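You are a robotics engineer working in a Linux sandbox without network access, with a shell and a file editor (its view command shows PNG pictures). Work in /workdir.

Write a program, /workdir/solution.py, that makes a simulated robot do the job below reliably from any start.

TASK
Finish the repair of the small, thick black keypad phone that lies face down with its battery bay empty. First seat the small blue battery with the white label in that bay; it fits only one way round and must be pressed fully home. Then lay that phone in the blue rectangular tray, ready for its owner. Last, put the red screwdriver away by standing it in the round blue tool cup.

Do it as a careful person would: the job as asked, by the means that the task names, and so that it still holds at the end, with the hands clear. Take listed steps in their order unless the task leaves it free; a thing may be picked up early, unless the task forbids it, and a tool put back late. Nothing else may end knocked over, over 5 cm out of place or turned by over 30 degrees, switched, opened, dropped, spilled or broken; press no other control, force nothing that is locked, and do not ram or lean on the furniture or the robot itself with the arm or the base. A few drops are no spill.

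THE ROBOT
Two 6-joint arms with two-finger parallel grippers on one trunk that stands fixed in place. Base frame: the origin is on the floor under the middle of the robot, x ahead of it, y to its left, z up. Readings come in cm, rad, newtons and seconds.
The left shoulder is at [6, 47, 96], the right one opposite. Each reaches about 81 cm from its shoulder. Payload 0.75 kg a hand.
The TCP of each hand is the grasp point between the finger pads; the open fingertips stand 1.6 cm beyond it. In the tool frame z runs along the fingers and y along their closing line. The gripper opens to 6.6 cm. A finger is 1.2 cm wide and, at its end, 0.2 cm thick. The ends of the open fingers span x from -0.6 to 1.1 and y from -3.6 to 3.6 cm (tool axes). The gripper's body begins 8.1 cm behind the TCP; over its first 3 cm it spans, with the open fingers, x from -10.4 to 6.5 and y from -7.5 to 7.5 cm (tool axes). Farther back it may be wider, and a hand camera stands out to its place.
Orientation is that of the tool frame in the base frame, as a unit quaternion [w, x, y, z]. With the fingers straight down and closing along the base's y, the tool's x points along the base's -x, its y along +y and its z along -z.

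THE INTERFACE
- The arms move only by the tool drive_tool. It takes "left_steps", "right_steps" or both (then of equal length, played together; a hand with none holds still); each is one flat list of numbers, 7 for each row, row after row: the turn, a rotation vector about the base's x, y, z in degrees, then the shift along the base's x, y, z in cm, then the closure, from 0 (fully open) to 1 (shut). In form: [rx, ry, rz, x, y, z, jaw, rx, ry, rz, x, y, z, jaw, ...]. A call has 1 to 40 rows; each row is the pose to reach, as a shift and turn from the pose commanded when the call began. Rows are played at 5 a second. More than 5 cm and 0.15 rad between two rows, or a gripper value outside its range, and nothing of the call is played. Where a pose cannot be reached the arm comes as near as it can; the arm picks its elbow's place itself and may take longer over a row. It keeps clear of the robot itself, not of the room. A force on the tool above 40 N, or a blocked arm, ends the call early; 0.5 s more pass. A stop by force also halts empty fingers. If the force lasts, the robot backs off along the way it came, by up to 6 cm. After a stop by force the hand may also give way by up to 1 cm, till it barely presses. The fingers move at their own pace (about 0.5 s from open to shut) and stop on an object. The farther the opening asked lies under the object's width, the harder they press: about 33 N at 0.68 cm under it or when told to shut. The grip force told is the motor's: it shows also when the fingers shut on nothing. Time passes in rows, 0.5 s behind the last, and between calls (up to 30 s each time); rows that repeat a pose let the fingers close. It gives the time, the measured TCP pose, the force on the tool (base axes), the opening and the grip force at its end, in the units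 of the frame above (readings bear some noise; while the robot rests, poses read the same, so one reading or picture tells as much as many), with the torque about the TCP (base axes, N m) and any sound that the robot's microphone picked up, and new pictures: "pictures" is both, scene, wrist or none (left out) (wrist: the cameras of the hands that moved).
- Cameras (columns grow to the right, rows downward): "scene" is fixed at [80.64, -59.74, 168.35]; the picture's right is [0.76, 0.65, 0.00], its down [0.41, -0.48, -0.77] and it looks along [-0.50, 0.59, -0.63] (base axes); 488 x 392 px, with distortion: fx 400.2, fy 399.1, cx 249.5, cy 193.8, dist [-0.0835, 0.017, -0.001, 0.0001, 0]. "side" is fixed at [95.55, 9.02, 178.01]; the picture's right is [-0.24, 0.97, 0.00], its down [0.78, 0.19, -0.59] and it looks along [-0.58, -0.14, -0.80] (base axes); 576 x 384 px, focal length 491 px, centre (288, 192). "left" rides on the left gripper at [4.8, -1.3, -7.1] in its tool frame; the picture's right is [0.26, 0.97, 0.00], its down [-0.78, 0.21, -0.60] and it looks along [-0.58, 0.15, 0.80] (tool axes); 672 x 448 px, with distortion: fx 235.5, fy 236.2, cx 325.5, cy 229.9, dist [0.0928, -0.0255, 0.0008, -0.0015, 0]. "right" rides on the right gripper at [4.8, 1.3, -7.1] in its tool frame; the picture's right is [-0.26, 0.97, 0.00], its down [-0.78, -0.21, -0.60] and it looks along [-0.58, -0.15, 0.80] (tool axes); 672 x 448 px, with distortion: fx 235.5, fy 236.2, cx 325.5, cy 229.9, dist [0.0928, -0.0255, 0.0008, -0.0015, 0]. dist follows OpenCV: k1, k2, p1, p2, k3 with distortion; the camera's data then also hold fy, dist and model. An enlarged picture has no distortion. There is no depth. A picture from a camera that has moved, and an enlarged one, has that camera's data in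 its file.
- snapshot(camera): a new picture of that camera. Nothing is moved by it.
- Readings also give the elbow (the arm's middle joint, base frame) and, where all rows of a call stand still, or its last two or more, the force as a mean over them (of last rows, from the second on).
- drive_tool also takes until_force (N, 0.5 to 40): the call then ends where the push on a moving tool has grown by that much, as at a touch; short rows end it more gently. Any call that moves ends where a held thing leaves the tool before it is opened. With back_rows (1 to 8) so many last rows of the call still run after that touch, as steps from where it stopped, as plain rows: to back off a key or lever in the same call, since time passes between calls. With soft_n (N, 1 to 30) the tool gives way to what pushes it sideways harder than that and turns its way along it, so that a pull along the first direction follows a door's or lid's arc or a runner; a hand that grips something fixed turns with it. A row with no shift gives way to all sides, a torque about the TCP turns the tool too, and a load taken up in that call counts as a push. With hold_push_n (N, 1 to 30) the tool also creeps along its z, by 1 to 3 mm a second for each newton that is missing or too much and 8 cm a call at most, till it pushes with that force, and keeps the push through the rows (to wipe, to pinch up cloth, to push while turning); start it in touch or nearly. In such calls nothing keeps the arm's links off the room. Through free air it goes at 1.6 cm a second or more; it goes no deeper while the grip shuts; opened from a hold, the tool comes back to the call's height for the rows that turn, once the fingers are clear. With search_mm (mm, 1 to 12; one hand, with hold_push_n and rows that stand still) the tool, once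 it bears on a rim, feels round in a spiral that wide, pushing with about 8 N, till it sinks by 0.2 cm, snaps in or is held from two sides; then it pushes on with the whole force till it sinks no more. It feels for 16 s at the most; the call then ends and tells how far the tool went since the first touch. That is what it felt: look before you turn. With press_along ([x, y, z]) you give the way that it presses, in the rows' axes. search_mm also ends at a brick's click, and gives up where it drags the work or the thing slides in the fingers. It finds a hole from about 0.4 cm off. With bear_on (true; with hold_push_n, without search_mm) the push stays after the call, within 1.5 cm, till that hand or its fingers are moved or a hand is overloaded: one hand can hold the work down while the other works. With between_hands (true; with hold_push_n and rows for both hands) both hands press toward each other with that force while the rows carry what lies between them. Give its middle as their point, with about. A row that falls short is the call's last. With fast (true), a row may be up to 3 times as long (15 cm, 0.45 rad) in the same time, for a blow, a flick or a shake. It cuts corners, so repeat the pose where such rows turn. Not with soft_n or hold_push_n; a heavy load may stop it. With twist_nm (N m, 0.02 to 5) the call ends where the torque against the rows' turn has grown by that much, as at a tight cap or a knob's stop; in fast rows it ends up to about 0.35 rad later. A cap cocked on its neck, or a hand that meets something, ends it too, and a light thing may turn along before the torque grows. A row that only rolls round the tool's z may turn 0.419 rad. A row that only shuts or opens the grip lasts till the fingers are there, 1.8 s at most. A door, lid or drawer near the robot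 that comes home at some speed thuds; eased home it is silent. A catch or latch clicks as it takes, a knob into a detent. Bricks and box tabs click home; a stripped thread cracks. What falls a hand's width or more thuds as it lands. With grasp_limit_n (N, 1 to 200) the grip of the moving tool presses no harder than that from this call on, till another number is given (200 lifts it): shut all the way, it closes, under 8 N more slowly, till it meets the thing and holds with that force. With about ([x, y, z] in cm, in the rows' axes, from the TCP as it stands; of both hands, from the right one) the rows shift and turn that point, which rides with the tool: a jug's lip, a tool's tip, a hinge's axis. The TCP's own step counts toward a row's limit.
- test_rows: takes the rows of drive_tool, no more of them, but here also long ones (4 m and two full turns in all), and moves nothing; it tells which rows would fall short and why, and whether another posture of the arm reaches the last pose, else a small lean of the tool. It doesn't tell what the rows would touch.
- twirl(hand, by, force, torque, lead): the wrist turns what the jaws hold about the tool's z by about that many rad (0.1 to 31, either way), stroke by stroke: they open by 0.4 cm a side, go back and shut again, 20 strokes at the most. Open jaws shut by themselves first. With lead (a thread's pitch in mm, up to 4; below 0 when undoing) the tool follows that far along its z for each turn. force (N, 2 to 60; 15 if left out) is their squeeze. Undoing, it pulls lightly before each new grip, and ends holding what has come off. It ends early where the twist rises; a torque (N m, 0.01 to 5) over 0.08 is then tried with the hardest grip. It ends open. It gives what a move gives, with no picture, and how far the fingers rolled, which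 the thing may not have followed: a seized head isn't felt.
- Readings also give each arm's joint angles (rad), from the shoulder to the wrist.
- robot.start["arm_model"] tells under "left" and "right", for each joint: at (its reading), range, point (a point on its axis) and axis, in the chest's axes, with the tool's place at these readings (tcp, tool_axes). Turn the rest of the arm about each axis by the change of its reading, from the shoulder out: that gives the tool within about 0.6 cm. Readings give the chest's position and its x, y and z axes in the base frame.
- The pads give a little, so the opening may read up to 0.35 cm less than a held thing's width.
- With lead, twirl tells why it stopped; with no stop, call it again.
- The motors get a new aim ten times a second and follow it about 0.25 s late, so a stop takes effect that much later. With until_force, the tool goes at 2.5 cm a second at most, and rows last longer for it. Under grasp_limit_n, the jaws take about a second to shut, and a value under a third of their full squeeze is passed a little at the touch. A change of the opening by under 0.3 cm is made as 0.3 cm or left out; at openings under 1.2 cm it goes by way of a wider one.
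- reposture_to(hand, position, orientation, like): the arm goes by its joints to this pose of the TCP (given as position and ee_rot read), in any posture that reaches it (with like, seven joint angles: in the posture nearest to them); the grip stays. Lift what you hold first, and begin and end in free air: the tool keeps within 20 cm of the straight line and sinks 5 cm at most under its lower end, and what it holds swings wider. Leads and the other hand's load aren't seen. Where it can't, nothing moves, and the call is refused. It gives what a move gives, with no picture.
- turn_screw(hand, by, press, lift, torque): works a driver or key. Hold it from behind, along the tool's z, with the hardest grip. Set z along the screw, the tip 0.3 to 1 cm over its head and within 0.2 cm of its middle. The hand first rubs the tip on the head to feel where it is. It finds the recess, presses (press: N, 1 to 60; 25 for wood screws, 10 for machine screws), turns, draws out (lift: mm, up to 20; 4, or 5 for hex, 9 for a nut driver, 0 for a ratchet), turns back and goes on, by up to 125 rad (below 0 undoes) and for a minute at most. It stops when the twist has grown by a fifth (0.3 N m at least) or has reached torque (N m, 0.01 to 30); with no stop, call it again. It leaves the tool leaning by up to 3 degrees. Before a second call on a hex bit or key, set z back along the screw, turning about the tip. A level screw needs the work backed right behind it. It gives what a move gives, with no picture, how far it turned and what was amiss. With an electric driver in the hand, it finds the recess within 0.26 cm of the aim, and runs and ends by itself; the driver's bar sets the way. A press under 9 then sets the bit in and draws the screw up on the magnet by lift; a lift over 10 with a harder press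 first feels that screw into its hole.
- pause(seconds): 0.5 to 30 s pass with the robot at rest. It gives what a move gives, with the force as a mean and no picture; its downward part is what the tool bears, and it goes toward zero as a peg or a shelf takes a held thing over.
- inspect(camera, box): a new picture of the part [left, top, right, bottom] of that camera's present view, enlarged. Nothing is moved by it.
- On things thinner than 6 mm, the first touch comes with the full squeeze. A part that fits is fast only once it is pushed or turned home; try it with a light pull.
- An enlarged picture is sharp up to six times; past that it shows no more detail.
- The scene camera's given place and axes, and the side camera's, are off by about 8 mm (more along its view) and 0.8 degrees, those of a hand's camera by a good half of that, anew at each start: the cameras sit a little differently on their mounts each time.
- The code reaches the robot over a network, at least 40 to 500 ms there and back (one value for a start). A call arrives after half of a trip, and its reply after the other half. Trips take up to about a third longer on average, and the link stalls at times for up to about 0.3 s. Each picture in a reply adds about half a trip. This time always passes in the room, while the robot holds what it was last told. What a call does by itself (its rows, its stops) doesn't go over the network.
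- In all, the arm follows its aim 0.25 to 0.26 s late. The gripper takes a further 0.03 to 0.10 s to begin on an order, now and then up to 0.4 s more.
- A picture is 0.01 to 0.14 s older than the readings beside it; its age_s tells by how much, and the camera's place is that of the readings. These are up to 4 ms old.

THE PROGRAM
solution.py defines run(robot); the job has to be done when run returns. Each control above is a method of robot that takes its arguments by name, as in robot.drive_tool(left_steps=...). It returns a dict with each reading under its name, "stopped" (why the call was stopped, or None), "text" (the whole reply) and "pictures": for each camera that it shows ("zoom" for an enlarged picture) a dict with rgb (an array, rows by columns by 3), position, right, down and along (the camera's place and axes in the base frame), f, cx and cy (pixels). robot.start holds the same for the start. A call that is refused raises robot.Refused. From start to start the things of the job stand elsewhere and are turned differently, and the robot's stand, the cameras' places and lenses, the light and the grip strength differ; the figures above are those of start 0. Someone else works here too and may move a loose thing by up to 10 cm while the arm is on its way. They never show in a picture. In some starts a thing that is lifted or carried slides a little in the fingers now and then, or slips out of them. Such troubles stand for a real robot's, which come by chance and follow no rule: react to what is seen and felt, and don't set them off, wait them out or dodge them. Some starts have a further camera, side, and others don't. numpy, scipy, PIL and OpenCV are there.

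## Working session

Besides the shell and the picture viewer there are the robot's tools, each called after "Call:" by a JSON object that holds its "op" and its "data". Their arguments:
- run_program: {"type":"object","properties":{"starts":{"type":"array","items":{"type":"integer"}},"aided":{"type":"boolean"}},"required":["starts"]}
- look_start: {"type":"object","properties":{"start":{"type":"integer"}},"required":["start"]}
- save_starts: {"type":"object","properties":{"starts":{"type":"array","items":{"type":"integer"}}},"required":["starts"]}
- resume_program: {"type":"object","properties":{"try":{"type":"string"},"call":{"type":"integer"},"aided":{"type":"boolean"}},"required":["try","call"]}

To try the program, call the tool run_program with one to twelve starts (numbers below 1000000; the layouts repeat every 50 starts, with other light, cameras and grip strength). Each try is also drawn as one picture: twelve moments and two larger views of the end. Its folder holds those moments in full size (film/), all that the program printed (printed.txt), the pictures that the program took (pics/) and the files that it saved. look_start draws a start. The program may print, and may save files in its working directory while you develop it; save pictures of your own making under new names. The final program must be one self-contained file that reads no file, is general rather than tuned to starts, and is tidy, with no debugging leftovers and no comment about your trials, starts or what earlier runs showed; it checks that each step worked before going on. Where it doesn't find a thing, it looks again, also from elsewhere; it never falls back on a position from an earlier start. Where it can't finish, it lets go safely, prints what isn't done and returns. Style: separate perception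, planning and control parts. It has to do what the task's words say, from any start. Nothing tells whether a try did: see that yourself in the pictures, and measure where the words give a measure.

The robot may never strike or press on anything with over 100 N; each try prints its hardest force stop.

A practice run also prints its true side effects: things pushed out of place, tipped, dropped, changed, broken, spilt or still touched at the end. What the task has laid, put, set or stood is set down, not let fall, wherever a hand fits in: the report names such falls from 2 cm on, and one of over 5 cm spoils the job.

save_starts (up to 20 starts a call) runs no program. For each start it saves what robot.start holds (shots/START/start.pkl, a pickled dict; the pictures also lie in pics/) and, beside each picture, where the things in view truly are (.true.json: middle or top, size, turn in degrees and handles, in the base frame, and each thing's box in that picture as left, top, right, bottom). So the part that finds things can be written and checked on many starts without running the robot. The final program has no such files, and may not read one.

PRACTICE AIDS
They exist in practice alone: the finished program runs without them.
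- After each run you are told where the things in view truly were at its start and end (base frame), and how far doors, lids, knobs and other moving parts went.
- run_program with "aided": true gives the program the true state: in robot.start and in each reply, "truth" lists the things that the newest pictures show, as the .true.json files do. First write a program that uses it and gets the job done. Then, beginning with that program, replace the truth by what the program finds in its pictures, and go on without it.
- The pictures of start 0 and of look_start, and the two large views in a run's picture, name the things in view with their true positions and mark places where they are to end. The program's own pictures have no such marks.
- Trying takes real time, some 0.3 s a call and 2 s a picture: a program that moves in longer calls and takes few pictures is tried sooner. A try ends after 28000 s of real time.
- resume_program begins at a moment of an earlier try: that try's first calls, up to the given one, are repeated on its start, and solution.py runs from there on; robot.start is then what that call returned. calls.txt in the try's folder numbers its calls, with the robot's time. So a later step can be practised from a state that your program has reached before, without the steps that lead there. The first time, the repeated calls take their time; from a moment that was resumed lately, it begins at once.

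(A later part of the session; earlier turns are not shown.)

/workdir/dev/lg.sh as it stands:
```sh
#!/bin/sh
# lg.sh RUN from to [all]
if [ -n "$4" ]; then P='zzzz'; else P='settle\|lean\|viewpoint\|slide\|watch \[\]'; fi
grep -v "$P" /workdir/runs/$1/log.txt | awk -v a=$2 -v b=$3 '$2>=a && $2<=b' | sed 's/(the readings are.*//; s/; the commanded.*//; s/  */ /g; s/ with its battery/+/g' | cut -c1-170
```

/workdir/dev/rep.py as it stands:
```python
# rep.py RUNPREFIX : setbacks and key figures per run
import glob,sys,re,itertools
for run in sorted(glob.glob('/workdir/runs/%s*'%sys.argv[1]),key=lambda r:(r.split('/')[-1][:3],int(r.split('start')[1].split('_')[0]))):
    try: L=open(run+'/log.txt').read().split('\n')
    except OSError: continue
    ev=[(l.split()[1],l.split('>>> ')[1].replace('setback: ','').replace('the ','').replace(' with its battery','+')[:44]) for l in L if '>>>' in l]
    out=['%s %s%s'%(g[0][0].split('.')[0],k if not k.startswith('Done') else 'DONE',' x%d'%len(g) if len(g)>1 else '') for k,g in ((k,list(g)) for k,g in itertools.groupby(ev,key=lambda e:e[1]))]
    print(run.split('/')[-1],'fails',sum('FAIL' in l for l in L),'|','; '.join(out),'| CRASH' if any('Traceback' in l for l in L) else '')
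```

Call:
{"op": "run_program", "data": {"starts": [20,18,35,37,38,39,41,42,43,44,45,46], "aided": true}}

```text
start 20: the program ran to its end; ended at 246 s after 136 calls; force stops 0; side effects: none; picture: runs/020_start20/film.png
truly, at the start (base frame, cm): keypad phone middle [33.1, -6.3, 90.7], turned 43.0 degrees; blue parts tray middle [38.2, 31.6, 91.7], turned 148.0 degrees; red screwdriver middle [32.5, 5.8, 90.5], turned 118.0 degrees; blue tool cup middle [54.0, 8.2, 94.3], turned 0.0 degrees; swivel cap middle [37.6, 8.5, 90.6], turned to -0.0 degrees (shut 0.0, open 360.0); blue battery middle [44.0, -18.0, 90.3], turned -90.0 degrees; silver middle frame middle [54.6, 31.2, 90.3], turned -2.0 degrees; phone battery middle [59.2, -7.1, 90.7], turned -36.0 degrees; opened phone middle [59.9, -6.1, 90.8], turned -36.0 degrees; red work mat top [61.3, -17.3, 90.3], turned -90.0 degrees
truly, at the end (base frame, cm): keypad phone middle [37.9, 31.7, 91.1], turned 148.0 degrees; blue parts tray middle [38.1, 31.7, 91.7], turned 148.0 degrees; red screwdriver middle [54.1, 8.2, 94.9], turned -126.0 degrees; blue tool cup middle [54.1, 8.2, 94.3], turned 1.0 degrees; blue battery middle [38.8, 33.0, 91.5], turned 148.0 degrees; silver middle frame middle [54.6, 31.2, 90.3], turned -2.0 degrees; old screen middle [61.1, -36.5, 90.1], turned -91.0 degrees; white glue tube middle [62.0, -36.1, 91.4], turned -78.0 degrees; plum 6.5 inch screen guard middle [60.0, -26.4, 90.0], turned -77.0 degrees
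truly, parts that move: swivel cap turns from 0 (shut) to 360 (open) degrees: -0 at the start, -1.5 to -0 on the way, -1.5 at the end; power button slides from 0 (shut) to 1 (open) mm: -0 at the start, -0 to -0 on the way, -0 at the end; left board screw turns from 0 (shut) to 1080 (open) degrees: 0 at the start, 0 to 0 on the way, 0 at the end; swivel cap turns from 0 (shut) to 360 (open) degrees: -0 at the start, -0 to -0 on the way, -0 at the end; swivel cap turns from 0 (shut) to 360 (open) degrees: 0 at the start, 0 to 0 on the way, 0 at the end; tweezers leg turns from 0 (shut) to 3 (open) degrees: 3 at the start, 3 to 3 on the way, 3 at the end; swivel cap turns from 0 (shut) to 360 (open) degrees: -1.5 at the start, -1.5 to -1.5 on the way, -1.5 at the end; swivel cap turns from 0 (shut) to 360 (open) degrees: -1.5 at the start, -1.5 to -1.5 on the way, -1.5 at the end
Done: the battery is home, the phone lies in the tray and the screwdriver stands in the cup.

start 18: the program ran to its end; ended at 417 s after 223 calls; force stops 0; side effects: none; picture: runs/020_start18/film.png
truly, at the start (base frame, cm): keypad phone middle [40.9, -4.7, 90.7], turned -114.0 degrees; blue parts tray middle [31.5, 22.2, 91.7], turned 28.0 degrees; red screwdriver middle [47.8, 15.7, 90.5], turned -72.0 degrees; blue tool cup middle [61.1, 7.5, 94.3], turned -90.0 degrees; swivel cap middle [42.3, 13.9, 90.6], turned to -0.0 degrees (shut 0.0, open 360.0); blue battery middle [44.0, -18.0, 90.3], turned -90.0 degrees; old screen middle [61.1, -36.5, 90.1], turned -91.0 degrees; white glue tube middle [62.0, -36.1, 91.4], turned -78.0 degrees; torch box lid middle [67.6, -46.6, 95.3], turned to -0.0 degrees (shut 0.0, open 105.0); silver middle frame middle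 [54.6, 31.2, 90.3], turned -2.0 degrees; head torch middle [67.5, -46.8, 92.3], turned -84.0 degrees; plum 6.5 inch screen guard middle [60.0, -26.4, 90.0], turned -77.0 degrees; clear torch box middle [67.6, -46.7, 92.3], turned -84.0 degrees
truly, at the end (base frame, cm): keypad phone middle [31.4, 22.1, 91.1], turned -152.0 degrees; blue parts tray middle [31.4, 22.1, 91.7], turned 28.0 degrees; red screwdriver middle [62.0, 5.8, 95.7], turned 35.0 degrees; blue tool cup middle [61.1, 7.5, 94.3], turned -90.0 degrees; blue battery middle [30.7, 23.5, 91.5], turned -152.0 degrees; silver middle frame middle [54.6, 31.2, 90.3], turned -2.0 degrees; old screen middle [61.1, -36.5, 90.1], turned -91.0 degrees; white glue tube middle [62.0, -36.1, 91.4], turned -78.0 degrees; plum 6.5 inch screen guard middle [60.0, -26.4, 90.0], turned -77.0 degrees
truly, parts that move: swivel cap turns from 0 (shut) to 360 (open) degrees: -0 at the start, -0 to -0 on the way, -0 at the end; torch box lid turns from 0 (shut) to 105 (open) degrees: -0 at the start, -0 to -0 on the way, -0 at the end; power button slides from 0 (shut) to 1 (open) mm: -0 at the start, -0 to -0 on the way, -0 at the end; swivel cap turns from 0 (shut) to 360 (open) degrees: -0 at the start, -0 to -0 on the way, -0 at the end; swivel cap turns from 0 (shut) to 360 (open) degrees: 0 at the start, 0 to 0 on the way, 0 at the end; tweezers leg turns from 0 (shut) to 3 (open) degrees: 3 at the start, 3 to 3 on the way, 3 at the end; left board screw turns from 0 (shut) to 1080 (open) degrees: 0 at the start, 0 to 0 on the way, 0 at the end; right board screw turns from 0 (shut) to 1080 (open) degrees: 0 at the start, 0 to 0 on the way, 0 at the end
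Done: the battery is home, the phone lies in the tray and the screwdriver stands in the cup.

start 35: the program ran to its end; ended at 818 s after 405 calls; force stops 0; side effects: none; picture: runs/020_start35/film.png
truly, at the start (base frame, cm): keypad phone middle [37.9, -14.3, 90.7], turned -113.0 degrees; blue parts tray middle [41.8, 16.9, 91.7], turned 175.0 degrees; red screwdriver middle [49.1, -0.5, 90.5], turned -58.0 degrees; blue tool cup middle [59.2, 11.3, 94.3], turned 150.0 degrees; swivel cap middle [44.1, -3.5, 90.6], turned to -0.0 degrees (shut 0.0, open 360.0); blue battery middle [49.0, -23.0, 90.3], turned -90.0 degrees; silver middle frame middle [59.6, 26.2, 90.3], turned -2.0 degrees
truly, at the end (base frame, cm): keypad phone middle [41.8, 16.9, 91.1], turned -5.0 degrees; blue parts tray middle [41.8, 16.9, 91.7], turned 175.0 degrees; red screwdriver middle [60.0, 9.8, 95.6], turned 30.0 degrees; blue tool cup middle [59.2, 11.2, 94.3], turned 150.0 degrees; blue battery middle [41.6, 15.4, 91.5], turned -5.0 degrees; silver middle frame middle [59.6, 26.2, 90.3], turned -2.0 degrees
truly, parts that move: swivel cap turns from 0 (shut) to 360 (open) degrees: -0 at the start, -0 to -0 on the way, -0 at the end; power button slides from 0 (shut) to 1 (open) mm: -0 at the start, -0 to -0 on the way, -0 at the end; swivel cap turns from 0 (shut) to 360 (open) degrees: -0 at the start, -0 to -0 on the way, -0 at the end; swivel cap turns from 0 (shut) to 360 (open) degrees: 0 at the start, 0 to 0 on the way, 0 at the end; tweezers leg turns from 0 (shut) to 3 (open) degrees: 3 at the start, 3 to 3 on the way, 3 at the end; left board screw turns from 0 (shut) to 1080 (open) degrees: 0 at the start, 0 to 0 on the way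, 0 at the end; swivel cap turns from 0 (shut) to 360 (open) degrees: 0 at the start, 0 to 0 on the way, 0 at the end; swivel cap turns from 0 (shut) to 360 (open) degrees: 0 at the start, 0 to 0 on the way, 0 at the end
Done: the battery is home, the phone lies in the tray and the screwdriver stands in the cup.

start 37: the program ran to its end; ended at 289 s after 184 calls; force stops 0; side effects: none; picture: runs/020_start37/film.png
truly, at the start (base frame, cm): keypad phone middle [36.0, -6.9, 90.7], turned -140.0 degrees; blue parts tray middle [43.4, 25.8, 91.7], turned 103.0 degrees; red screwdriver middle [55.7, 9.6, 90.5], turned 16.0 degrees; blue tool cup middle [66.1, 7.5, 94.3], turned -90.0 degrees; blue battery middle [49.0, -18.0, 90.3], turned -90.0 degrees; swivel cap middle [57.3, 4.1, 90.6], turned to -0.0 degrees (shut 0.0, open 360.0); silver middle frame middle [59.6, 31.2, 90.3], turned -2.0 degrees
truly, at the end (base frame, cm): keypad phone middle [43.4, 25.8, 91.1], turned -77.0 degrees; blue parts tray middle [43.4, 25.8, 91.7], turned 103.0 degrees; red screwdriver middle [64.0, 7.9, 95.8], turned 79.0 degrees; blue tool cup middle [66.1, 7.5, 94.3], turned -90.0 degrees; blue battery middle [41.8, 25.4, 91.5], turned -74.0 degrees; silver middle frame middle [59.6, 31.2, 90.3], turned -2.0 degrees
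truly, parts that move: swivel cap turns from 0 (shut) to 360 (open) degrees: -0 at the start, -0 to -0 on the way, -0 at the end; power button slides from 0 (shut) to 1 (open) mm: -0 at the start, -0 to -0 on the way, -0 at the end; swivel cap turns from 0 (shut) to 360 (open) degrees: -0 at the start, -0 to -0 on the way, -0 at the end; swivel cap turns from 0 (shut) to 360 (open) degrees: 0 at the start, 0 to 0 on the way, 0 at the end; left board screw turns from 0 (shut) to 1080 (open) degrees: 0 at the start, 0 to 0 on the way, 0 at the end; tweezers leg turns from 0 (shut) to 3 (open) degrees: 3 at the start, 3 to 3 on the way, 3 at the end; swivel cap turns from 0 (shut) to 360 (open) degrees: 0.1 at the start, 0.1 to 0.1 on the way, 0.1 at the end; swivel cap turns from 0 (shut) to 360 (open) degrees: -0.1 at the start, -0.1 to -0.1 on the way, -0.1 at the end
Done: the battery is home, the phone lies in the tray and the screwdriver stands in the cup.

start 38: the program ran to its end; ended at 312 s after 195 calls; force stops 0; side effects: none; picture: runs/020_start38/film.png
truly, at the start (base frame, cm): keypad phone middle [35.4, 0.5, 90.7], turned 165.0 degrees; blue parts tray middle [34.3, 22.9, 91.7], turned -137.0 degrees; red screwdriver middle [44.9, 7.6, 90.5], turned -4.0 degrees; blue tool cup middle [61.1, 12.5, 94.3], turned -90.0 degrees; swivel cap middle [44.6, 1.8, 90.6], turned to -0.0 degrees (shut 0.0, open 360.0); silver middle frame middle [54.6, 36.2, 90.3], turned -2.0 degrees; torch box lid middle [67.6, -41.6, 95.3], turned to -0.0 degrees (shut 0.0, open 105.0); old screen middle [61.1, -31.5, 90.1], turned -91.0 degrees; blue battery middle [44.0, -13.0, 90.3], turned -90.0 degrees; white glue tube middle [62.0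, -31.1, 91.4], turned -78.0 degrees; phone battery middle [59.2, -2.1, 90.7], turned -36.0 degrees; opened phone middle [59.9, -1.1, 90.8], turned -36.0 degrees; head torch middle [67.5, -41.8, 92.3], turned -84.0 degrees
truly, at the end (base frame, cm): keypad phone middle [34.3, 23.0, 91.1], turned 43.0 degrees; blue parts tray middle [34.3, 22.9, 91.7], turned -137.0 degrees; red screwdriver middle [62.1, 10.9, 95.7], turned 51.0 degrees; blue tool cup middle [61.1, 12.5, 94.3], turned -90.0 degrees; blue battery middle [35.3, 21.8, 91.5], turned 43.0 degrees; silver middle frame middle [54.6, 36.2, 90.3], turned -2.0 degrees; old screen middle [61.1, -31.5, 90.1], turned -91.0 degrees; white glue tube middle [62.0, -31.1, 91.4], turned -78.0 degrees
truly, parts that move: swivel cap turns from 0 (shut) to 360 (open) degrees: -0 at the start, -0 to -0 on the way, -0 at the end; torch box lid turns from 0 (shut) to 105 (open) degrees: -0 at the start, -0 to -0 on the way, -0 at the end; power button slides from 0 (shut) to 1 (open) mm: -0 at the start, -0 to -0 on the way, -0 at the end; left board screw turns from 0 (shut) to 1080 (open) degrees: 0 at the start, 0 to 0 on the way, 0 at the end; swivel cap turns from 0 (shut) to 360 (open) degrees: -0 at the start, -0 to 2.2 on the way, 2.2 at the end; swivel cap turns from 0 (shut) to 360 (open) degrees: 0 at the start, 0 to 0 on the way, 0 at the end; tweezers leg turns from 0 (shut) to 3 (open) degrees: 3 at the start, 3 to 3 on the way, 3 at the end; swivel cap turns from 0 (shut) to 360 (open) degrees: -0 at the start, -0 to -0 on the way, -0 at the end
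Done: the battery is home, the phone lies in the tray and the screwdriver stands in the cup.

start 39: the program ran to its end; ended at 276 s after 170 calls; force stops 0; side effects: none; picture: runs/020_start39/film.png
truly, at the start (base frame, cm): keypad phone middle [41.6, -3.8, 90.7], turned -17.0 degrees; blue parts tray middle [28.8, 10.9, 91.7], turned 165.0 degrees; red screwdriver middle [47.4, 11.0, 90.5], turned 176.0 degrees; blue tool cup middle [61.1, 7.5, 94.3], turned -90.0 degrees; swivel cap middle [47.8, 16.8, 90.6], turned to -0.0 degrees (shut 0.0, open 360.0); blue battery middle [44.0, -18.0, 90.3], turned -90.0 degrees; old screen middle [61.1, -36.5, 90.1], turned -91.0 degrees; white glue tube middle [62.0, -36.1, 91.4], turned -78.0 degrees; torch box lid middle [67.6, -46.6, 95.3], turned to -0.0 degrees (shut 0.0, open 105.0); head torch middle [67.5, -46.8, 92.3], turned -84.0 degrees; plum 6.5 inch screen guard middle [60.0, -26.4, 90.0], turned -77.0 degrees; silver middle frame middle [54.6, 31.2, 90.3], turned -2.0 degrees; clear torch box middle [67.6, -46.7, 92.3], turned -84.0 degrees
truly, at the end (base frame, cm): keypad phone middle [28.7, 10.9, 91.1], turned 165.0 degrees; blue parts tray middle [28.7, 10.9, 91.7], turned 165.0 degrees; red screwdriver middle [61.2, 7.5, 94.9], turned -156.0 degrees; blue tool cup middle [61.2, 7.5, 94.3], turned -90.0 degrees; blue battery middle [29.0, 12.4, 91.5], turned 165.0 degrees; silver middle frame middle [54.6, 31.2, 90.3], turned -2.0 degrees; old screen middle [61.1, -36.5, 90.1], turned -91.0 degrees; white glue tube middle [62.0, -36.1, 91.4], turned -78.0 degrees; plum 6.5 inch screen guard middle [60.0, -26.4, 90.0], turned -77.0 degrees
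truly, parts that move: swivel cap turns from 0 (shut) to 360 (open) degrees: -0 at the start, -0 to -0 on the way, -0 at the end; torch box lid turns from 0 (shut) to 105 (open) degrees: -0 at the start, -0 to -0 on the way, -0 at the end; left board screw turns from 0 (shut) to 1080 (open) degrees: 0 at the start, 0 to 0 on the way, 0 at the end; right board screw turns from 0 (shut) to 1080 (open) degrees: 0 at the start, 0 to 0 on the way, 0 at the end; swivel cap turns from 0 (shut) to 360 (open) degrees: -0 at the start, -0 to -0 on the way, -0 at the end; swivel cap turns from 0 (shut) to 360 (open) degrees: 0 at the start, 0 to 0 on the way, 0 at the end; power button slides from 0 (shut) to 1 (open) mm: -0 at the start, -0 to -0 on the way, -0 at the end; tweezers leg turns from 0 (shut) to 3 (open) degrees: 3 at the start, 3 to 3 on the way, 3 at the end
Done: the battery is home, the phone lies in the tray and the screwdriver stands in the cup.

start 41: the program ran to its end; ended at 280 s after 174 calls; force stops 0; side effects: none; picture: runs/020_start41/film.png
truly, at the start (base frame, cm): keypad phone middle [30.7, -11.8, 90.7], turned -142.0 degrees; blue parts tray middle [38.4, 28.2, 91.7], turned 124.0 degrees; red screwdriver middle [35.5, 6.2, 90.5], turned 17.0 degrees; blue tool cup middle [63.3, 8.2, 94.3], turned -83.0 degrees; swivel cap middle [37.2, 0.7, 90.6], turned to -0.0 degrees (shut 0.0, open 360.0); power button middle [30.4, -15.8, 90.7], slid to -0.0 (shut 0.0, open 0.1); blue battery middle [44.0, -18.0, 90.3], turned -90.0 degrees; old screen middle [61.1, -36.5, 90.1], turned -91.0 degrees; white glue tube middle [62.0, -36.1, 91.4], turned -78.0 degrees; torch box lid middle [67.6, -46.6, 95.3], turned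 to -0.0 degrees (shut 0.0, open 105.0); silver middle frame middle [54.6, 31.2, 90.3], turned -2.0 degrees; head torch middle [67.5, -46.8, 92.3], turned -84.0 degrees; plum 6.5 inch screen guard middle [60.0, -26.4, 90.0], turned -77.0 degrees; clear torch box middle [67.6, -46.7, 92.3], turned -84.0 degrees
truly, at the end (base frame, cm): keypad phone middle [38.4, 28.3, 91.1], turned -56.0 degrees; blue parts tray middle [38.4, 28.2, 91.7], turned 124.0 degrees; red screwdriver middle [63.3, 8.2, 94.9], turned 12.0 degrees; blue tool cup middle [63.3, 8.2, 94.3], turned -83.0 degrees; blue battery middle [37.1, 27.4, 91.5], turned -56.0 degrees; silver middle frame middle [54.6, 31.2, 90.3], turned -2.0 degrees; old screen middle [61.1, -36.5, 90.1], turned -91.0 degrees; white glue tube middle [62.0, -36.1, 91.4], turned -78.0 degrees; plum 6.5 inch screen guard middle [60.0, -26.4, 90.0], turned -77.0 degrees
truly, parts that move: swivel cap turns from 0 (shut) to 360 (open) degrees: -0 at the start, -0 to -0 on the way, -0 at the end; power button slides from 0 (shut) to 1 (open) mm: -0 at the start, -0 to -0 on the way, -0 at the end; torch box lid turns from 0 (shut) to 105 (open) degrees: -0 at the start, -0 to -0 on the way, -0 at the end; left board screw turns from 0 (shut) to 1080 (open) degrees: 0 at the start, 0 to 0 on the way, 0 at the end; right board screw turns from 0 (shut) to 1080 (open) degrees: 0 at the start, 0 to 0 on the way, 0 at the end; SIM tray slides from 0 (shut) to 22 (open) mm: 0 at the start, 0 to 0 on the way, 0 at the end; swivel cap turns from 0 (shut) to 360 (open) degrees: -0 at the start, -0 to -0 on the way, -0 at the end; swivel cap turns from 0 (shut) to 360 (open) degrees: 0 at the start, 0 to 0 on the way, 0 at the end
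Done: the battery is home, the phone lies in the tray and the screwdriver stands in the cup.

start 42: the program ran to its end; ended at 289 s after 169 calls; force stops 0; side effects: none; picture: runs/020_start42/film.png
truly, at the start (base frame, cm): keypad phone middle [36.5, -10.2, 90.7], turned -74.0 degrees; blue parts tray middle [31.1, 8.2, 91.7], turned 95.0 degrees; red screwdriver middle [45.2, 2.3, 90.5], turned 32.0 degrees; blue tool cup middle [54.9, -0.6, 94.3], turned -179.0 degrees; blue battery middle [44.0, -28.0, 90.3], turned -90.0 degrees; swivel cap middle [48.2, -2.5, 90.6], turned to -0.0 degrees (shut 0.0, open 360.0); phone battery middle [59.2, -17.1, 90.7], turned -36.0 degrees; opened phone middle [59.9, -16.1, 90.8], turned -36.0 degrees; red work mat top [61.3, -27.3, 90.3], turned -90.0 degrees; plum 6.5 inch screen guard middle [60.0, -36.4, 90.0], turned -77.0 degrees; silver middle frame middle [54.6, 21.2, 90.3], turned -2.0 degrees
truly, at the end (base frame, cm): keypad phone middle [31.2, 8.3, 91.1], turned -85.0 degrees; blue parts tray middle [31.1, 8.2, 91.7], turned 95.0 degrees; red screwdriver middle [56.9, -0.6, 95.7], turned 55.0 degrees; blue tool cup middle [55.0, -0.6, 94.3], turned -179.0 degrees; blue battery middle [29.7, 8.2, 91.5], turned -85.0 degrees; silver middle frame middle [54.6, 21.2, 90.3], turned -2.0 degrees; plum 6.5 inch screen guard middle [60.0, -36.4, 90.0], turned -77.0 degrees; old screen middle [61.0, -46.5, 90.1], turned -91.0 degrees; white glue tube middle [62.0, -46.2, 91.4], turned -78.0 degrees
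truly, parts that move: swivel cap turns from 0 (shut) to 360 (open) degrees: -0 at the start, -0 to -0 on the way, -0 at the end; power button slides from 0 (shut) to 1 (open) mm: -0 at the start, -0 to -0 on the way, -0 at the end; swivel cap turns from 0 (shut) to 360 (open) degrees: -0 at the start, -0 to -0 on the way, -0 at the end; swivel cap turns from 0 (shut) to 360 (open) degrees: 0 at the start, 0 to 0 on the way, 0 at the end; tweezers leg turns from 0 (shut) to 3 (open) degrees: 3 at the start, 3 to 3 on the way, 3 at the end; swivel cap turns from 0 (shut) to 360 (open) degrees: -0 at the start, -0 to -0 on the way, -0 at the end; swivel cap turns from 0 (shut) to 360 (open) degrees: -3.7 at the start, -3.7 to -3.7 on the way, -3.7 at the end; swivel cap turns from 0 (shut) to 360 (open) degrees: -3.7 at the start, -3.7 to -3.7 on the way, -3.7 at the end
Done: the battery is home, the phone lies in the tray and the screwdriver stands in the cup.

start 43: the program ran to its end; ended at 372 s after 221 calls; force stops 0; side effects: none; picture: runs/020_start43/film.png
truly, at the start (base frame, cm): keypad phone middle [38.3, -7.5, 90.7], turned 46.0 degrees; blue parts tray middle [44.3, 29.5, 91.7], turned 71.0 degrees; red screwdriver middle [40.2, 6.0, 90.5], turned 165.0 degrees; blue tool cup middle [66.1, 7.5, 94.3], turned -90.0 degrees; swivel cap middle [41.7, 11.5, 90.6], turned to -0.0 degrees (shut 0.0, open 360.0); blue battery middle [49.0, -18.0, 90.3], turned -90.0 degrees
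truly, at the end (base frame, cm): keypad phone middle [44.3, 29.6, 91.1], turned -109.0 degrees; blue parts tray middle [44.3, 29.5, 91.7], turned 71.0 degrees; red screwdriver middle [66.2, 7.5, 94.9], turned 35.0 degrees; blue tool cup middle [66.1, 7.4, 94.3], turned -90.0 degrees; blue battery middle [42.8, 30.1, 91.5], turned -109.0 degrees; silver middle frame middle [59.6, 31.2, 90.3], turned -2.0 degrees
truly, parts that move: swivel cap turns from 0 (shut) to 360 (open) degrees: -0 at the start, -0 to -0 on the way, -0 at the end; swivel cap turns from 0 (shut) to 360 (open) degrees: -0 at the start, -0 to -0 on the way, -0 at the end; swivel cap turns from 0 (shut) to 360 (open) degrees: 0 at the start, 0 to 0 on the way, 0 at the end; tweezers leg turns from 0 (shut) to 3 (open) degrees: 3 at the start, 3 to 3 on the way, 3 at the end; left board screw turns from 0 (shut) to 1080 (open) degrees: 0 at the start, 0 to 0 on the way, 0 at the end; right board screw turns from 0 (shut) to 1080 (open) degrees: 0 at the start, 0 to 0 on the way, 0 at the end; power button slides from 0 (shut) to 1 (open) mm: -0 at the start, -0 to -0 on the way, -0 at the end; swivel cap turns from 0 (shut) to 360 (open) degrees: -1.5 at the start, -1.5 to -1.5 on the way, -1.5 at the end
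Done: the battery is home, the phone lies in the tray and the screwdriver stands in the cup.

start 44: the program ran to its end; ended at 330 s after 189 calls; force stops 0; side effects: none; picture: runs/020_start44/film.png
truly, at the start (base frame, cm): keypad phone middle [38.3, -0.1, 90.7], turned 79.0 degrees; blue parts tray middle [39.1, 27.0, 91.7], turned -150.0 degrees; red screwdriver middle [40.2, 13.7, 90.5], turned 98.0 degrees; blue tool cup middle [54.9, 9.5, 94.3], turned 15.0 degrees; swivel cap middle [46.0, 14.5, 90.6], turned to -0.0 degrees (shut 0.0, open 360.0); silver middle frame middle [54.6, 31.2, 90.3], turned -2.0 degrees; blue battery middle [44.0, -18.0, 90.3], turned -90.0 degrees; old screen middle [61.1, -36.5, 90.1], turned -91.0 degrees; white glue tube middle [62.0, -36.1, 91.4], turned -78.0 degrees; torch box lid middle [67.6, -46.6, 95.3], turned to -0.0 degrees (shut 0.0, open 105.0); head torch middle [67.5, -46.8, 92.3], turned -84.0 degrees; plum 6.5 inch screen guard middle [60.0, -26.4, 90.0], turned -77.0 degrees; clear torch box middle [67.6, -46.7, 92.3], turned -84.0 degrees
truly, at the end (base frame, cm): keypad phone middle [39.2, 27.0, 91.1], turned 30.0 degrees; blue parts tray middle [39.1, 27.0, 91.7], turned -150.0 degrees; red screwdriver middle [54.9, 9.6, 94.9], turned 94.0 degrees; blue tool cup middle [54.9, 9.5, 94.3], turned 15.0 degrees; blue battery middle [40.0, 25.7, 91.5], turned 31.0 degrees; silver middle frame middle [54.6, 31.2, 90.3], turned -2.0 degrees; old screen middle [61.1, -36.5, 90.1], turned -91.0 degrees; white glue tube middle [62.0, -36.1, 91.4], turned -78.0 degrees; plum 6.5 inch screen guard middle [60.0, -26.4, 90.0], turned -77.0 degrees
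truly, parts that move: swivel cap turns from 0 (shut) to 360 (open) degrees: -0 at the start, -1.8 to -0 on the way, -1.8 at the end; torch box lid turns from 0 (shut) to 105 (open) degrees: -0 at the start, -0 to -0 on the way, -0 at the end; swivel cap turns from 0 (shut) to 360 (open) degrees: -0 at the start, -0 to -0 on the way, -0 at the end; tweezers leg turns from 0 (shut) to 3 (open) degrees: 3 at the start, 3 to 3 on the way, 3 at the end; swivel cap turns from 0 (shut) to 360 (open) degrees: 0 at the start, 0 to 0 on the way, 0 at the end; power button slides from 0 (shut) to 1 (open) mm: -0 at the start, -0 to -0 on the way, -0 at the end; left board screw turns from 0 (shut) to 1080 (open) degrees: 0 at the start, 0 to 0 on the way, 0 at the end; SIM tray slides from 0 (shut) to 22 (open) mm: 0 at the start, 0 to 0 on the way, 0 at the end
Done: the battery is home, the phone lies in the tray and the screwdriver stands in the cup.

start 45: the program ran to its end; ended at 268 s after 162 calls; force stops 0; side effects: none; picture: runs/020_start45/film.png
truly, at the start (base frame, cm): keypad phone middle [29.6, -9.5, 90.7], turned -105.0 degrees; blue parts tray middle [28.4, 14.7, 91.7], turned 175.0 degrees; red screwdriver middle [45.8, 6.1, 90.5], turned 2.0 degrees; blue tool cup middle [53.3, 8.5, 94.3], turned -160.0 degrees; swivel cap middle [46.0, 0.3, 90.6], turned to -0.0 degrees (shut 0.0, open 360.0); blue battery middle [44.0, -23.0, 90.3], turned -90.0 degrees; phone battery middle [59.2, -12.1, 90.7], turned -36.0 degrees; silver middle frame middle [54.6, 26.2, 90.3], turned -2.0 degrees; opened phone middle [59.9, -11.1, 90.8], turned -36.0 degrees; red work mat top [61.3, -22.3, 90.3], turned -90.0 degrees
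truly, at the end (base frame, cm): keypad phone middle [28.5, 14.7, 91.1], turned -5.0 degrees; blue parts tray middle [28.4, 14.7, 91.7], turned 175.0 degrees; red screwdriver middle [53.4, 7.9, 94.9], turned 127.0 degrees; blue tool cup middle [53.3, 8.5, 94.3], turned -159.0 degrees; blue battery middle [28.4, 13.1, 91.5], turned -4.0 degrees; silver middle frame middle [54.6, 26.2, 90.3], turned -2.0 degrees; old screen middle [61.1, -41.5, 90.1], turned -91.0 degrees; plum 6.5 inch screen guard middle [60.0, -31.4, 90.0], turned -77.0 degrees; white glue tube middle [62.0, -41.1, 91.4], turned -78.0 degrees; swivel cap middle [49.8, 7.5, 99.4], turned to 12.3 degrees (shut 0.0, open 360.0)
truly, parts that move: swivel cap turns from 0 (shut) to 360 (open) degrees: -0 at the start, -0 to 12.3 on the way, 12.3 at the end; swivel cap turns from 0 (shut) to 360 (open) degrees: -0 at the start, -0 to -0 on the way, -0 at the end; swivel cap turns from 0 (shut) to 360 (open) degrees: 0 at the start, 0 to 0 on the way, 0 at the end; tweezers leg turns from 0 (shut) to 3 (open) degrees: 3 at the start, 3 to 3 on the way, 3 at the end; power button slides from 0 (shut) to 1 (open) mm: -0 at the start, -0 to -0 on the way, -0 at the end; left board screw turns from 0 (shut) to 1080 (open) degrees: 0 at the start, 0 to 0 on the way, 0 at the end; right board screw turns from 0 (shut) to 1080 (open) degrees: 0 at the start, 0 to 0 on the way, 0 at the end; swivel cap turns from 0 (shut) to 360 (open) degrees: 5.7 at the start, 5.7 to 5.7 on the way, 5.7 at the end
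Done: the battery is home, the phone lies in the tray and the screwdriver stands in the cup.

start 46: the program ran to its end; ended at 288 s after 176 calls; force stops 0; side effects: none; picture: runs/020_start46/film.png
truly, at the start (base frame, cm): keypad phone middle [31.7, 2.4, 90.7], turned -128.0 degrees; blue parts tray middle [35.3, 32.1, 91.7], turned 76.0 degrees; red screwdriver middle [33.3, 12.4, 90.5], turned -112.0 degrees; blue tool cup middle [61.1, 12.5, 94.3], turned -90.0 degrees; swivel cap middle [27.9, 14.5, 90.6], turned to -0.0 degrees (shut 0.0, open 360.0); silver middle frame middle [54.6, 36.2, 90.3], turned -2.0 degrees; torch box lid middle [67.6, -41.6, 95.3], turned to -0.0 degrees (shut 0.0, open 105.0); old screen middle [61.1, -31.5, 90.1], turned -91.0 degrees; white glue tube middle [62.0, -31.1, 91.4], turned -78.0 degrees; blue battery middle [44.0, -13.0, 90.3], turned -90.0 degrees; head torch middle [67.5, -41.8, 92.3], turned -84.0 degrees; phone battery middle [59.2, -2.1, 90.7], turned -36.0 degrees; opened phone middle [59.9, -1.1, 90.8], turned -36.0 degrees
truly, at the end (base frame, cm): keypad phone middle [35.2, 32.0, 91.1], turned -105.0 degrees; blue parts tray middle [35.3, 32.1, 91.7], turned 76.0 degrees; red screwdriver middle [62.4, 11.2, 95.7], turned 12.0 degrees; blue tool cup middle [61.1, 12.5, 94.3], turned -90.0 degrees; blue battery middle [33.7, 32.4, 91.5], turned -105.0 degrees; silver middle frame middle [54.6, 36.2, 90.3], turned -2.0 degrees; old screen middle [61.1, -31.5, 90.1], turned -91.0 degrees; white glue tube middle [62.0, -31.1, 91.4], turned -78.0 degrees
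truly, parts that move: swivel cap turns from 0 (shut) to 360 (open) degrees: -0 at the start, -0 to -0 on the way, 0 at the end; torch box lid turns from 0 (shut) to 105 (open) degrees: -0 at the start, -0 to -0 on the way, -0 at the end; left board screw turns from 0 (shut) to 1080 (open) degrees: 0 at the start, 0 to 0 on the way, 0 at the end; right board screw turns from 0 (shut) to 1080 (open) degrees: 0 at the start, 0 to 0 on the way, 0 at the end; SIM tray slides from 0 (shut) to 22 (open) mm: 0 at the start, 0 to 0 on the way, 0 at the end; swivel cap turns from 0 (shut) to 360 (open) degrees: -0 at the start, -0 to -0 on the way, -0 at the end; tweezers leg turns from 0 (shut) to 3 (open) degrees: 3 at the start, 3 to 3 on the way, 3 at the end; swivel cap turns from 0 (shut) to 360 (open) degrees: 0 at the start, 0 to 0 on the way, 0 at the end
Done: the battery is home, the phone lies in the tray and the screwdriver stands in the cup.
```

```bash
cd /workdir/dev; python3 rep.py 020
```

```text
020_start18 fails 3 | 107 battery slipped out of fingers; 239 phone+ slipped out of fingers; 415 DONE 
020_start20 fails 1 | 244 DONE 
020_start35 fails 2 | 31 phone has moved; 123 battery slipped out of fingers; 281 phone+ has shifted in fingers x5; 816 DONE 
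020_start37 fails 1 | 288 DONE 
020_start38 fails 1 | 194 screwdriver slipped out of fingers; 311 DONE 
020_start39 fails 3 | 275 DONE 
020_start41 fails 3 | 279 DONE 
020_start42 fails 2 | 195 screwdriver has moved; 288 DONE 
020_start43 fails 2 | 99 battery slipped out of fingers x2; 370 DONE 
020_start44 fails 5 | 328 DONE 
020_start45 fails 2 | 226 cup has moved; 267 DONE 
020_start46 fails 4 | 150 phone+ slipped out of fingers; 286 DONE 
```

```bash
cd /workdir/dev; ./lg.sh 020_start35 240 620 | grep -v "travel\|Cup\|Tray" | head -70; ./lg.sh 020_start37 0 400 | grep "BAY\|HEARD\|PRESS"
```

```text
142 250.5 v048_Loaded doubt 0.3 sup 0.97 seen 0.78 delta [ 0.03 0.01 -0.01 -0.02 -0.05 0.04] TRUE err (-0.2 -0.2 0.7) foot 90.0
143 252.8 GRIP 5.12
145 254.9 v049_held sup 0.98 seen 0.71 delta [-0.17 0.04 0.03 0.1 -0.27 -0.25]
145 254.9 PLAN phone+ left cost 2.4 y -0.2 tilt -12 roll -0 cam +1 goal tilt 12
148 262.1 v051_held sup 0.92 seen 0.75 delta [ 0.03 0.11 -0.7 -2.76 0.46 0.54]
150 268.9 v052_held sup 0.99 seen 0.86 delta [-0.09 -0.17 -0.49 -3.47 -0.04 0.15]
155 279.4 LET GO
156 281.9 >>> setback: the phone+ has shifted in the fingers
159 283.2 v053_Loaded doubt 2.0 sup 0.98 seen 1.00 delta [ 0. -0. 0. -0.31 0.02 -0.04] TRUE err (-0.3 -0.1 -0.3) foot 90.0
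159 283.2 TRAY False [ 4.61 14.57 0. 0. 0. 94.98]
159 283.2 PLAN phone+ left cost 2.0 y -0.2 tilt -6 roll 0 cam +1 goal tilt 6
162 289.5 v054_Loaded doubt 2.2696145079845778 sup 0.95 seen 1.00 delta [ 0.05 0.14 0. -0.04 -0.64 0.05] TRUE err (-0.2 -0.2 -0.2) foot 90.0
166 289.5 PLAN phone+ left cost 2.0 y -0.2 tilt -6 roll 0 cam +1 goal tilt 6
169 297.3 v057_Loaded doubt 0.8 sup 0.95 seen 0.84 delta [ 0.01 -0.07 0. 0.01 0.12 0.19] TRUE err (-0.3 -0.1 -0.1) foot 90.0
174 305.0 v058_Loaded doubt 0.3 sup 0.90 seen 0.77 delta [ 0.02 -0. -0.01 -0.04 -0.02 0.08] TRUE err (-0.3 -0.2 0.0) foot 90.0
175 307.7 GRIP 5.12
177 309.9 v059_held sup 0.98 seen 0.73 delta [-0.25 0.04 -0.84 -0.08 0.1 0.04]
179 312.8 v060_held sup 0.98 seen 0.75 delta [ 0.03 0.02 0.01 0.07 -0.02 0. ]
183 321.0 LET GO
184 323.6 >>> setback: the phone+ has shifted in the fingers
189 335.4 v061_Loaded doubt 2.0 sup 0.94 seen 1.00 delta [-0.13 -0.14 -0.22 0.19 -0.06 -0.16] TRUE err (-0.3 1.2 0.0) foot 90.0
190 335.4 TRAY False [ 4.38 14.87 0. 0. 0. 94.27]
190 335.4 PLAN phone+ left cost 2.0 y -0.2 tilt -6 roll 0 cam +1 goal tilt 6
194 349.6 v063_Loaded doubt 2.246139500696647 sup 0.95 seen 1.00 delta [-0.13 -0.3 -0. 0.01 -0.11 0.63] TRUE err (-0.1 -0.1 0.6) foot 90.0
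198 349.6 PLAN phone+ left cost 2.0 y -0.2 tilt -6 roll 0 cam +1 goal tilt 6
201 357.4 v066_Loaded doubt 0.8 sup 0.95 seen 0.90 delta [ 0.05 -0.04 0.01 0.02 0.18 0.18] TRUE err (-0.2 -0.1 0.2) foot 90.0
206 365.1 v067_Loaded doubt 0.3 sup 0.91 seen 0.79 delta [-0.01 -0. -0.01 0.03 0.25 0.08] TRUE err (-0.2 -0.1 0.1) foot 90.0
207 367.8 GRIP 5.12
209 369.9 v068_held sup 0.90 seen 0.73 delta [-0.14 0.02 0.11 -0.34 0.29 -0.12]
209 369.9 PLAN phone+ left cost 2.2 y -0.2 tilt -7 roll 1 cam +1 goal tilt 7
212 377.0 v070_held sup 0.93 seen 0.75 delta [ 0.07 0.05 -0.71 -2.1 -0.38 -0.15]
214 385.3 v071_held sup 0.98 seen 0.74 delta [-0.05 -0.14 0.03 -0.04 -0.31 -0.11]
217 391.6 LET GO
218 394.1 >>> setback: the phone+ has shifted in the fingers
223 406.1 v072_Loaded doubt 2.0 sup 0.98 seen 1.00 delta [-0.11 -0.13 -0.18 -0.07 -0.13 0.03] TRUE err (-0.3 1.1 -0.3) foot 90.0
224 406.1 TRAY False [ 4.58 14.76 0. 0. 0. 95.95]
224 406.1 PLAN phone+ left cost 2.0 y -0.2 tilt -6 roll 0 cam +1 goal tilt 6
228 421.0 v074_Loaded doubt 2.2230828633430644 sup 0.91 seen 1.00 delta [-0.12 -0.27 -0. -0.06 -0.28 -0.5 ] TRUE err (-0.2 -0.1 -0.8) foot 90.0
232 421.0 PLAN phone+ left cost 2.0 y -0.2 tilt -6 roll 0 cam +1 goal tilt 6
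235 429.4 v077_Loaded doubt 0.8 sup 0.95 seen 0.93 delta [ 0.02 -0.05 0.01 0.05 0.12 0.18] TRUE err (-0.3 -0.1 -0.1) foot 90.0
242 440.6 v078_Loaded doubt 0.3 sup 0.93 seen 0.80 delta [-0.01 0.01 0. -0.02 0.13 0.09] TRUE err (-0.3 -0.1 -0.2) foot 90.0
245 446.4 GRIP 5.12
247 448.6 v079_held sup 0.91 seen 0.73 delta [-0.14 0.02 0.07 -0.43 -0.1 0.15]
247 448.6 PLAN phone+ left cost 2.1 y -0.2 tilt -7 roll -0 cam +1 goal tilt 7
250 455.6 v081_held sup 0.92 seen 0.75 delta [ 0.03 0.09 -0.62 -0.47 -0.03 0.09]
252 463.5 v082_held sup 0.97 seen 0.75 delta [-0.07 -0.12 0.02 -0.16 -0.12 -0.03]
256 471.8 LET GO
257 474.3 >>> setback: the phone+ has shifted in the fingers
262 486.1 v083_Loaded doubt 2.0 sup 0.98 seen 1.00 delta [-0.15 -0.2 -0.26 -0.18 -0.32 0.08] TRUE err (-0.4 1.1 0.2) foot 90.0
263 486.1 TRAY False [ 4.59 14.73 0. 0. 0. 95.46]
263 486.1 PLAN phone+ left cost 2.0 y -0.2 tilt -6 roll 0 cam +1 goal tilt 6
267 500.9 v085_Loaded doubt 2.225545718020692 sup 0.96 seen 1.00 delta [-0.12 -0.24 -0.01 -0. -0.39 -0.37] TRUE err (-0.2 -0.2 -0.2) foot 90.0
271 500.9 PLAN phone+ left cost 2.0 y -0.2 tilt -6 roll 0 cam +1 goal tilt 6
274 509.5 v088_Loaded doubt 0.8 sup 0.92 seen 0.93 delta [ 0.04 -0.05 0.01 0.02 0.23 0.27] TRUE err (-0.3 -0.2 0.5) foot 90.0
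279 517.5 v089_Loaded doubt 0.3 sup 0.92 seen 0.78 delta [ 0.01 0.01 -0.02 -0.03 -0.12 0.03] TRUE err (-0.2 -0.2 0.2) foot 90.0
280 519.8 GRIP 5.12
282 522.0 v090_held sup 0.96 seen 0.73 delta [-0.18 -0.03 0. -0.08 0.16 -0.03]
282 522.0 PLAN phone+ left cost 2.3 y -0.2 tilt -6 roll -0 cam +1 goal tilt 6
285 529.1 v092_held sup 0.91 seen 0.76 delta [ 0.06 0.09 -0.85 -2.1 -0.03 0.29]
287 537.4 v093_held sup 0.97 seen 0.75 delta [-0.09 -0.09 -0.01 -0.12 -0.08 0.07]
291 545.4 LET GO
292 547.9 >>> setback: the phone+ has shifted in the fingers
297 559.6 v094_Loaded doubt 2.0 sup 0.97 seen 1.00 delta [-0.14 -0.19 -0.24 -0.19 -0.26 0.15] TRUE err (-0.4 1.2 0.1) foot 90.0
298 559.6 TRAY False [ 4.57 14.7 0. 0. 0. 95.38]
298 559.6 PLAN phone+ left cost 2.0 y -0.2 tilt -6 roll 0 cam +1 goal tilt 6
302 574.4 v096_Loaded doubt 2.2101404598514507 sup 0.93 seen 1.00 delta [-0.14 -0.26 0.02 0. -0.02 -0.26] TRUE err (-0.2 -0.1 -0.1) foot 90.0
306 574.4 PLAN phone+ left cost 2.0 y -0.2 tilt -6 roll 0 cam +1 goal tilt 6
309 583.0 v099_Loaded doubt 0.8 sup 0.92 seen 0.93 delta [ 0.03 -0.03 0.01 0.04 0.09 0.21] TRUE err (-0.2 -0.2 0.3) foot 90.0
316 594.4 v100_Loaded doubt 0.3 sup 0.94 seen 0.82 delta [-0.02 -0. -0.01 -0.01 0.15 0.05] TRUE err (-0.2 -0.2 0.2) foot 90.0
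320 602.6 GRIP 5.12
 70 93.0 BAY True [ 0.06 -0.03 0.22 -0.63 0.24 2.75]
 74 101.3 HEARD snap
 74 101.3 PRESS 8 True h 1.56
 80 107.7 BAY True [ 0.01 -0.07 0.04 -0.3 0.8 2.59]
```

```bash
cd /workdir/dev; ./lg.sh 020_start45 185 270 | head -40; ./lg.sh 020_start42 160 215 | head -30
```

```text
122 190.1 travel left [ 25. 40.88 113. ] err [ 0.47 -0.26 0.54] 2.6 q [-0.34 -0.28 1.59 0.03 1.83 -0.31]
125 201.2 travel right [45.69 -0.43 95.5 ] err [-0. -0.13 -0.03] 1.1 q [0.73 0.99 0.56 0.44 1.33 2.27]
126 201.2 v043_Screwd doubt 2.1135541244335445 sup 0.87 seen 1.00 delta [ 0.22 0.44 0.71 1.44 -0.11 2.19] TRUE err (-0.1 -0.5 1.8) foot 89.9
128 201.2 v044_Cup doubt 2.0 sup 1.00 seen 0.95 delta [-0. -0.02 -0.02 -0.1 0.03 0.22] TRUE err (-1.2 -0.8 161.4) foot 90.0
130 201.2 v045_Tray doubt 2.0 sup 0.87 seen 1.00 delta [-0.01 -0.02 -0.02 -0.02 0. -0.01] TRUE err (-1.5 -0.9 179.5) foot 90.0
130 201.2 PLAN screwdriver right cost 3.5 y -4.4 tilt -30 roll 0 cam +1 goal tilt 67
132 206.2 travel right [46.13 -0.1 93. ] err [ 0.01 -0.16 0.32] 0.2 q [0.71 1.01 0.6 0.5 1.28 2.17]
133 206.2 v046_Screwd doubt 0.8 sup 0.87 seen 1.00 delta [-0. -0. 0.13 0.03 -0.08 0.74] TRUE err (0.2 -0.6 0.3) foot 89.9
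137 212.2 GRIP 0.76
139 214.1 v047_held sup 0.90 seen 0.87 delta [-0.2 -0.02 0.03 2.19 0.02 0.18]
139 214.1 PLAN screwdriver right cost 2.1 y -4.4 tilt -28 roll -0 cam +1 goal tilt 69
141 226.3 travel right [ 36. 9.46 103.55] err [ 0.11 0.32 -0.72] 3.8 q [ 1.23 0.69 1.1 -1.02 0.6 1.27]
142 226.3 v048_Cup doubt 4.034263941393499 sup 0.94 seen 1.00 delta [ 2.68 -3.15 -0.98 -1.16 -1.87 -4.37] TRUE err (2.3 -4.4 153.4) foot 90.0
142 226.3 >>> setback: the cup has moved
142 226.3 PLAN screwdriver right cost 2.0 y -4.4 tilt -28 roll -0 cam +1 goal tilt 69
143 229.9 travel right [ 41.02 9.98 103.55] err [-0.06 -0.11 0.5 ] 0.5 q [ 1.21 0.85 0.88 -1.14 0.79 1.4 ]
144 229.9 v049_Cup doubt 3.81831475092839 sup 0.78 seen 0.69 delta [-0.08 0.34 -0.3 0. -0.22 2.75] TRUE err (1.8 -3.7 160.5) foot 90.0
145 229.9 v050_held sup 0.87 seen 0.85 delta [ 0.18 -0.07 0.46 4.7 -0.03 0.06]
145 229.9 PLAN screwdriver right cost 1.8 y -4.3 tilt -23 roll -0 cam +1 goal tilt 74
146 233.9 travel right [ 44.36 9.97 103.4 ] err [-0.11 0. -0.02] 0.1 q [ 1.17 0.91 0.86 -1.28 0.73 1.51]
147 233.9 v051_Cup doubt 3.2492357079370917 sup 0.78 seen 0.66 delta [ 0.2 0.24 0.25 0.52 -0.3 -0.57] TRUE err (1.9 -3.5 157.1) foot 90.0
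148 233.9 v052_held sup 0.88 seen 0.85 delta [-0. -0.04 -0.07 -0.2 -0.02 0.16]
148 233.9 PLAN screwdriver right cost 1.8 y -4.3 tilt -23 roll -0 cam +1 goal tilt 74
149 240.8 travel right [ 53.34 4.14 110.36] err [ 0.15 0.19 -0.05] 0.2 q [ 0.96 0.86 0.71 -0.98 0.63 1.1 ]
151 240.8 v053_Cup doubt 2.0 sup 1.00 seen 1.00 delta [ 0. -0.05 -0.05 -0.08 -0.04 -2.2 ] TRUE err (-1.2 -0.8 158.2) foot 90.0
152 240.8 v054_held sup 0.86 seen 0.85 delta [ 0.06 -0.04 0.12 1.16 -0.01 -0.41]
154 245.9 v055_Cup_FAIL doubt 0.5628015819483881
156 249.4 LET GO
159 267.1 travel right [ 25. -40.9 113. ] err [ 0.29 -0.09 1.32] 1.0 q [ 0.28 -0.26 1.56 0.02 1.89 0.27]
161 267.1 v056_Cup doubt 2.0 sup 1.00 seen 1.00 delta [ 0. -0. 0.02 -0.29 -0.03 -0.12] TRUE err (-1.2 -0.8 157.7) foot 90.0
162 267.1 v057_red red 5.9
162 267.1 >>> Done: the battery is home, the phone lies in the tray and the screwdriver stands in the cup.
115 170.3 LET GO
118 177.5 travel left [32.13 9.12 97.55] err [-0.01 0.01 0.12] 0.6 q [-0.96 0.54 1.18 -0.02 1.4 2.14]
119 177.5 v040_Tray doubt 2.529516023941729 sup 0.97 seen 0.88 delta [-0.13 -0.28 -0.04 -0.52 1.17 0.52] TRUE err (-0.2 -1.1 0.4) foot 90.0
120 177.5 v041_Loaded doubt 2.458097560619178 sup 0.92 seen 1.00 delta [-0.07 0.12 -0.02 -0.39 -0.19 -0.08] TRUE err (-0.3 -0.9 -0.2) foot 90.4
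120 177.5 TRAY True [ 0.05 -0.13 0.44 0.46 -0.36 179.9 ]
120 177.5 detour [32.51 -6.86 90.5 0. 0. 30. ] 3.951021623084375
120 177.5 PLAN screwdriver left cost 1.8 y -3.8 tilt 30 roll 0 cam +1 goal tilt 30
122 195.9 travel left [44.07 -1.33 95.93] err [-0.08 0.12 -0.43] 2.7 q [-0.87 0.79 0.94 -0.13 0.89 0.25]
123 195.9 v042_Screwd_FAIL doubt 2.0
125 195.9 v043_Screwd doubt 2.0 sup 0.79 seen 0.67 delta [ 0.15 0.1 0.14 -0.88 0.09 0.69] TRUE err (-0.6 -0.7 -2.8) foot 89.9
126 195.9 v044_Screwd doubt 2.0 sup 0.79 seen 0.66 delta [ 0.05 -4.27 -0.01 0.23 -1.35 -179.05] TRUE err (-0.6 -0.7 -2.5) foot 89.9
126 195.9 watch ['screwdriver']
126 195.9 >>> setback: the screwdriver has moved
126 195.9 PLAN screwdriver right cost 2.8 y -3.8 tilt -24 roll 0 cam +1 goal tilt 59
128 209.6 travel left [ 25. 40.89 113. ] err [ 0.48 -0.23 1.22] 0.8 q [-0.28 -0.29 1.56 -0.04 1.84 -0.25]
```

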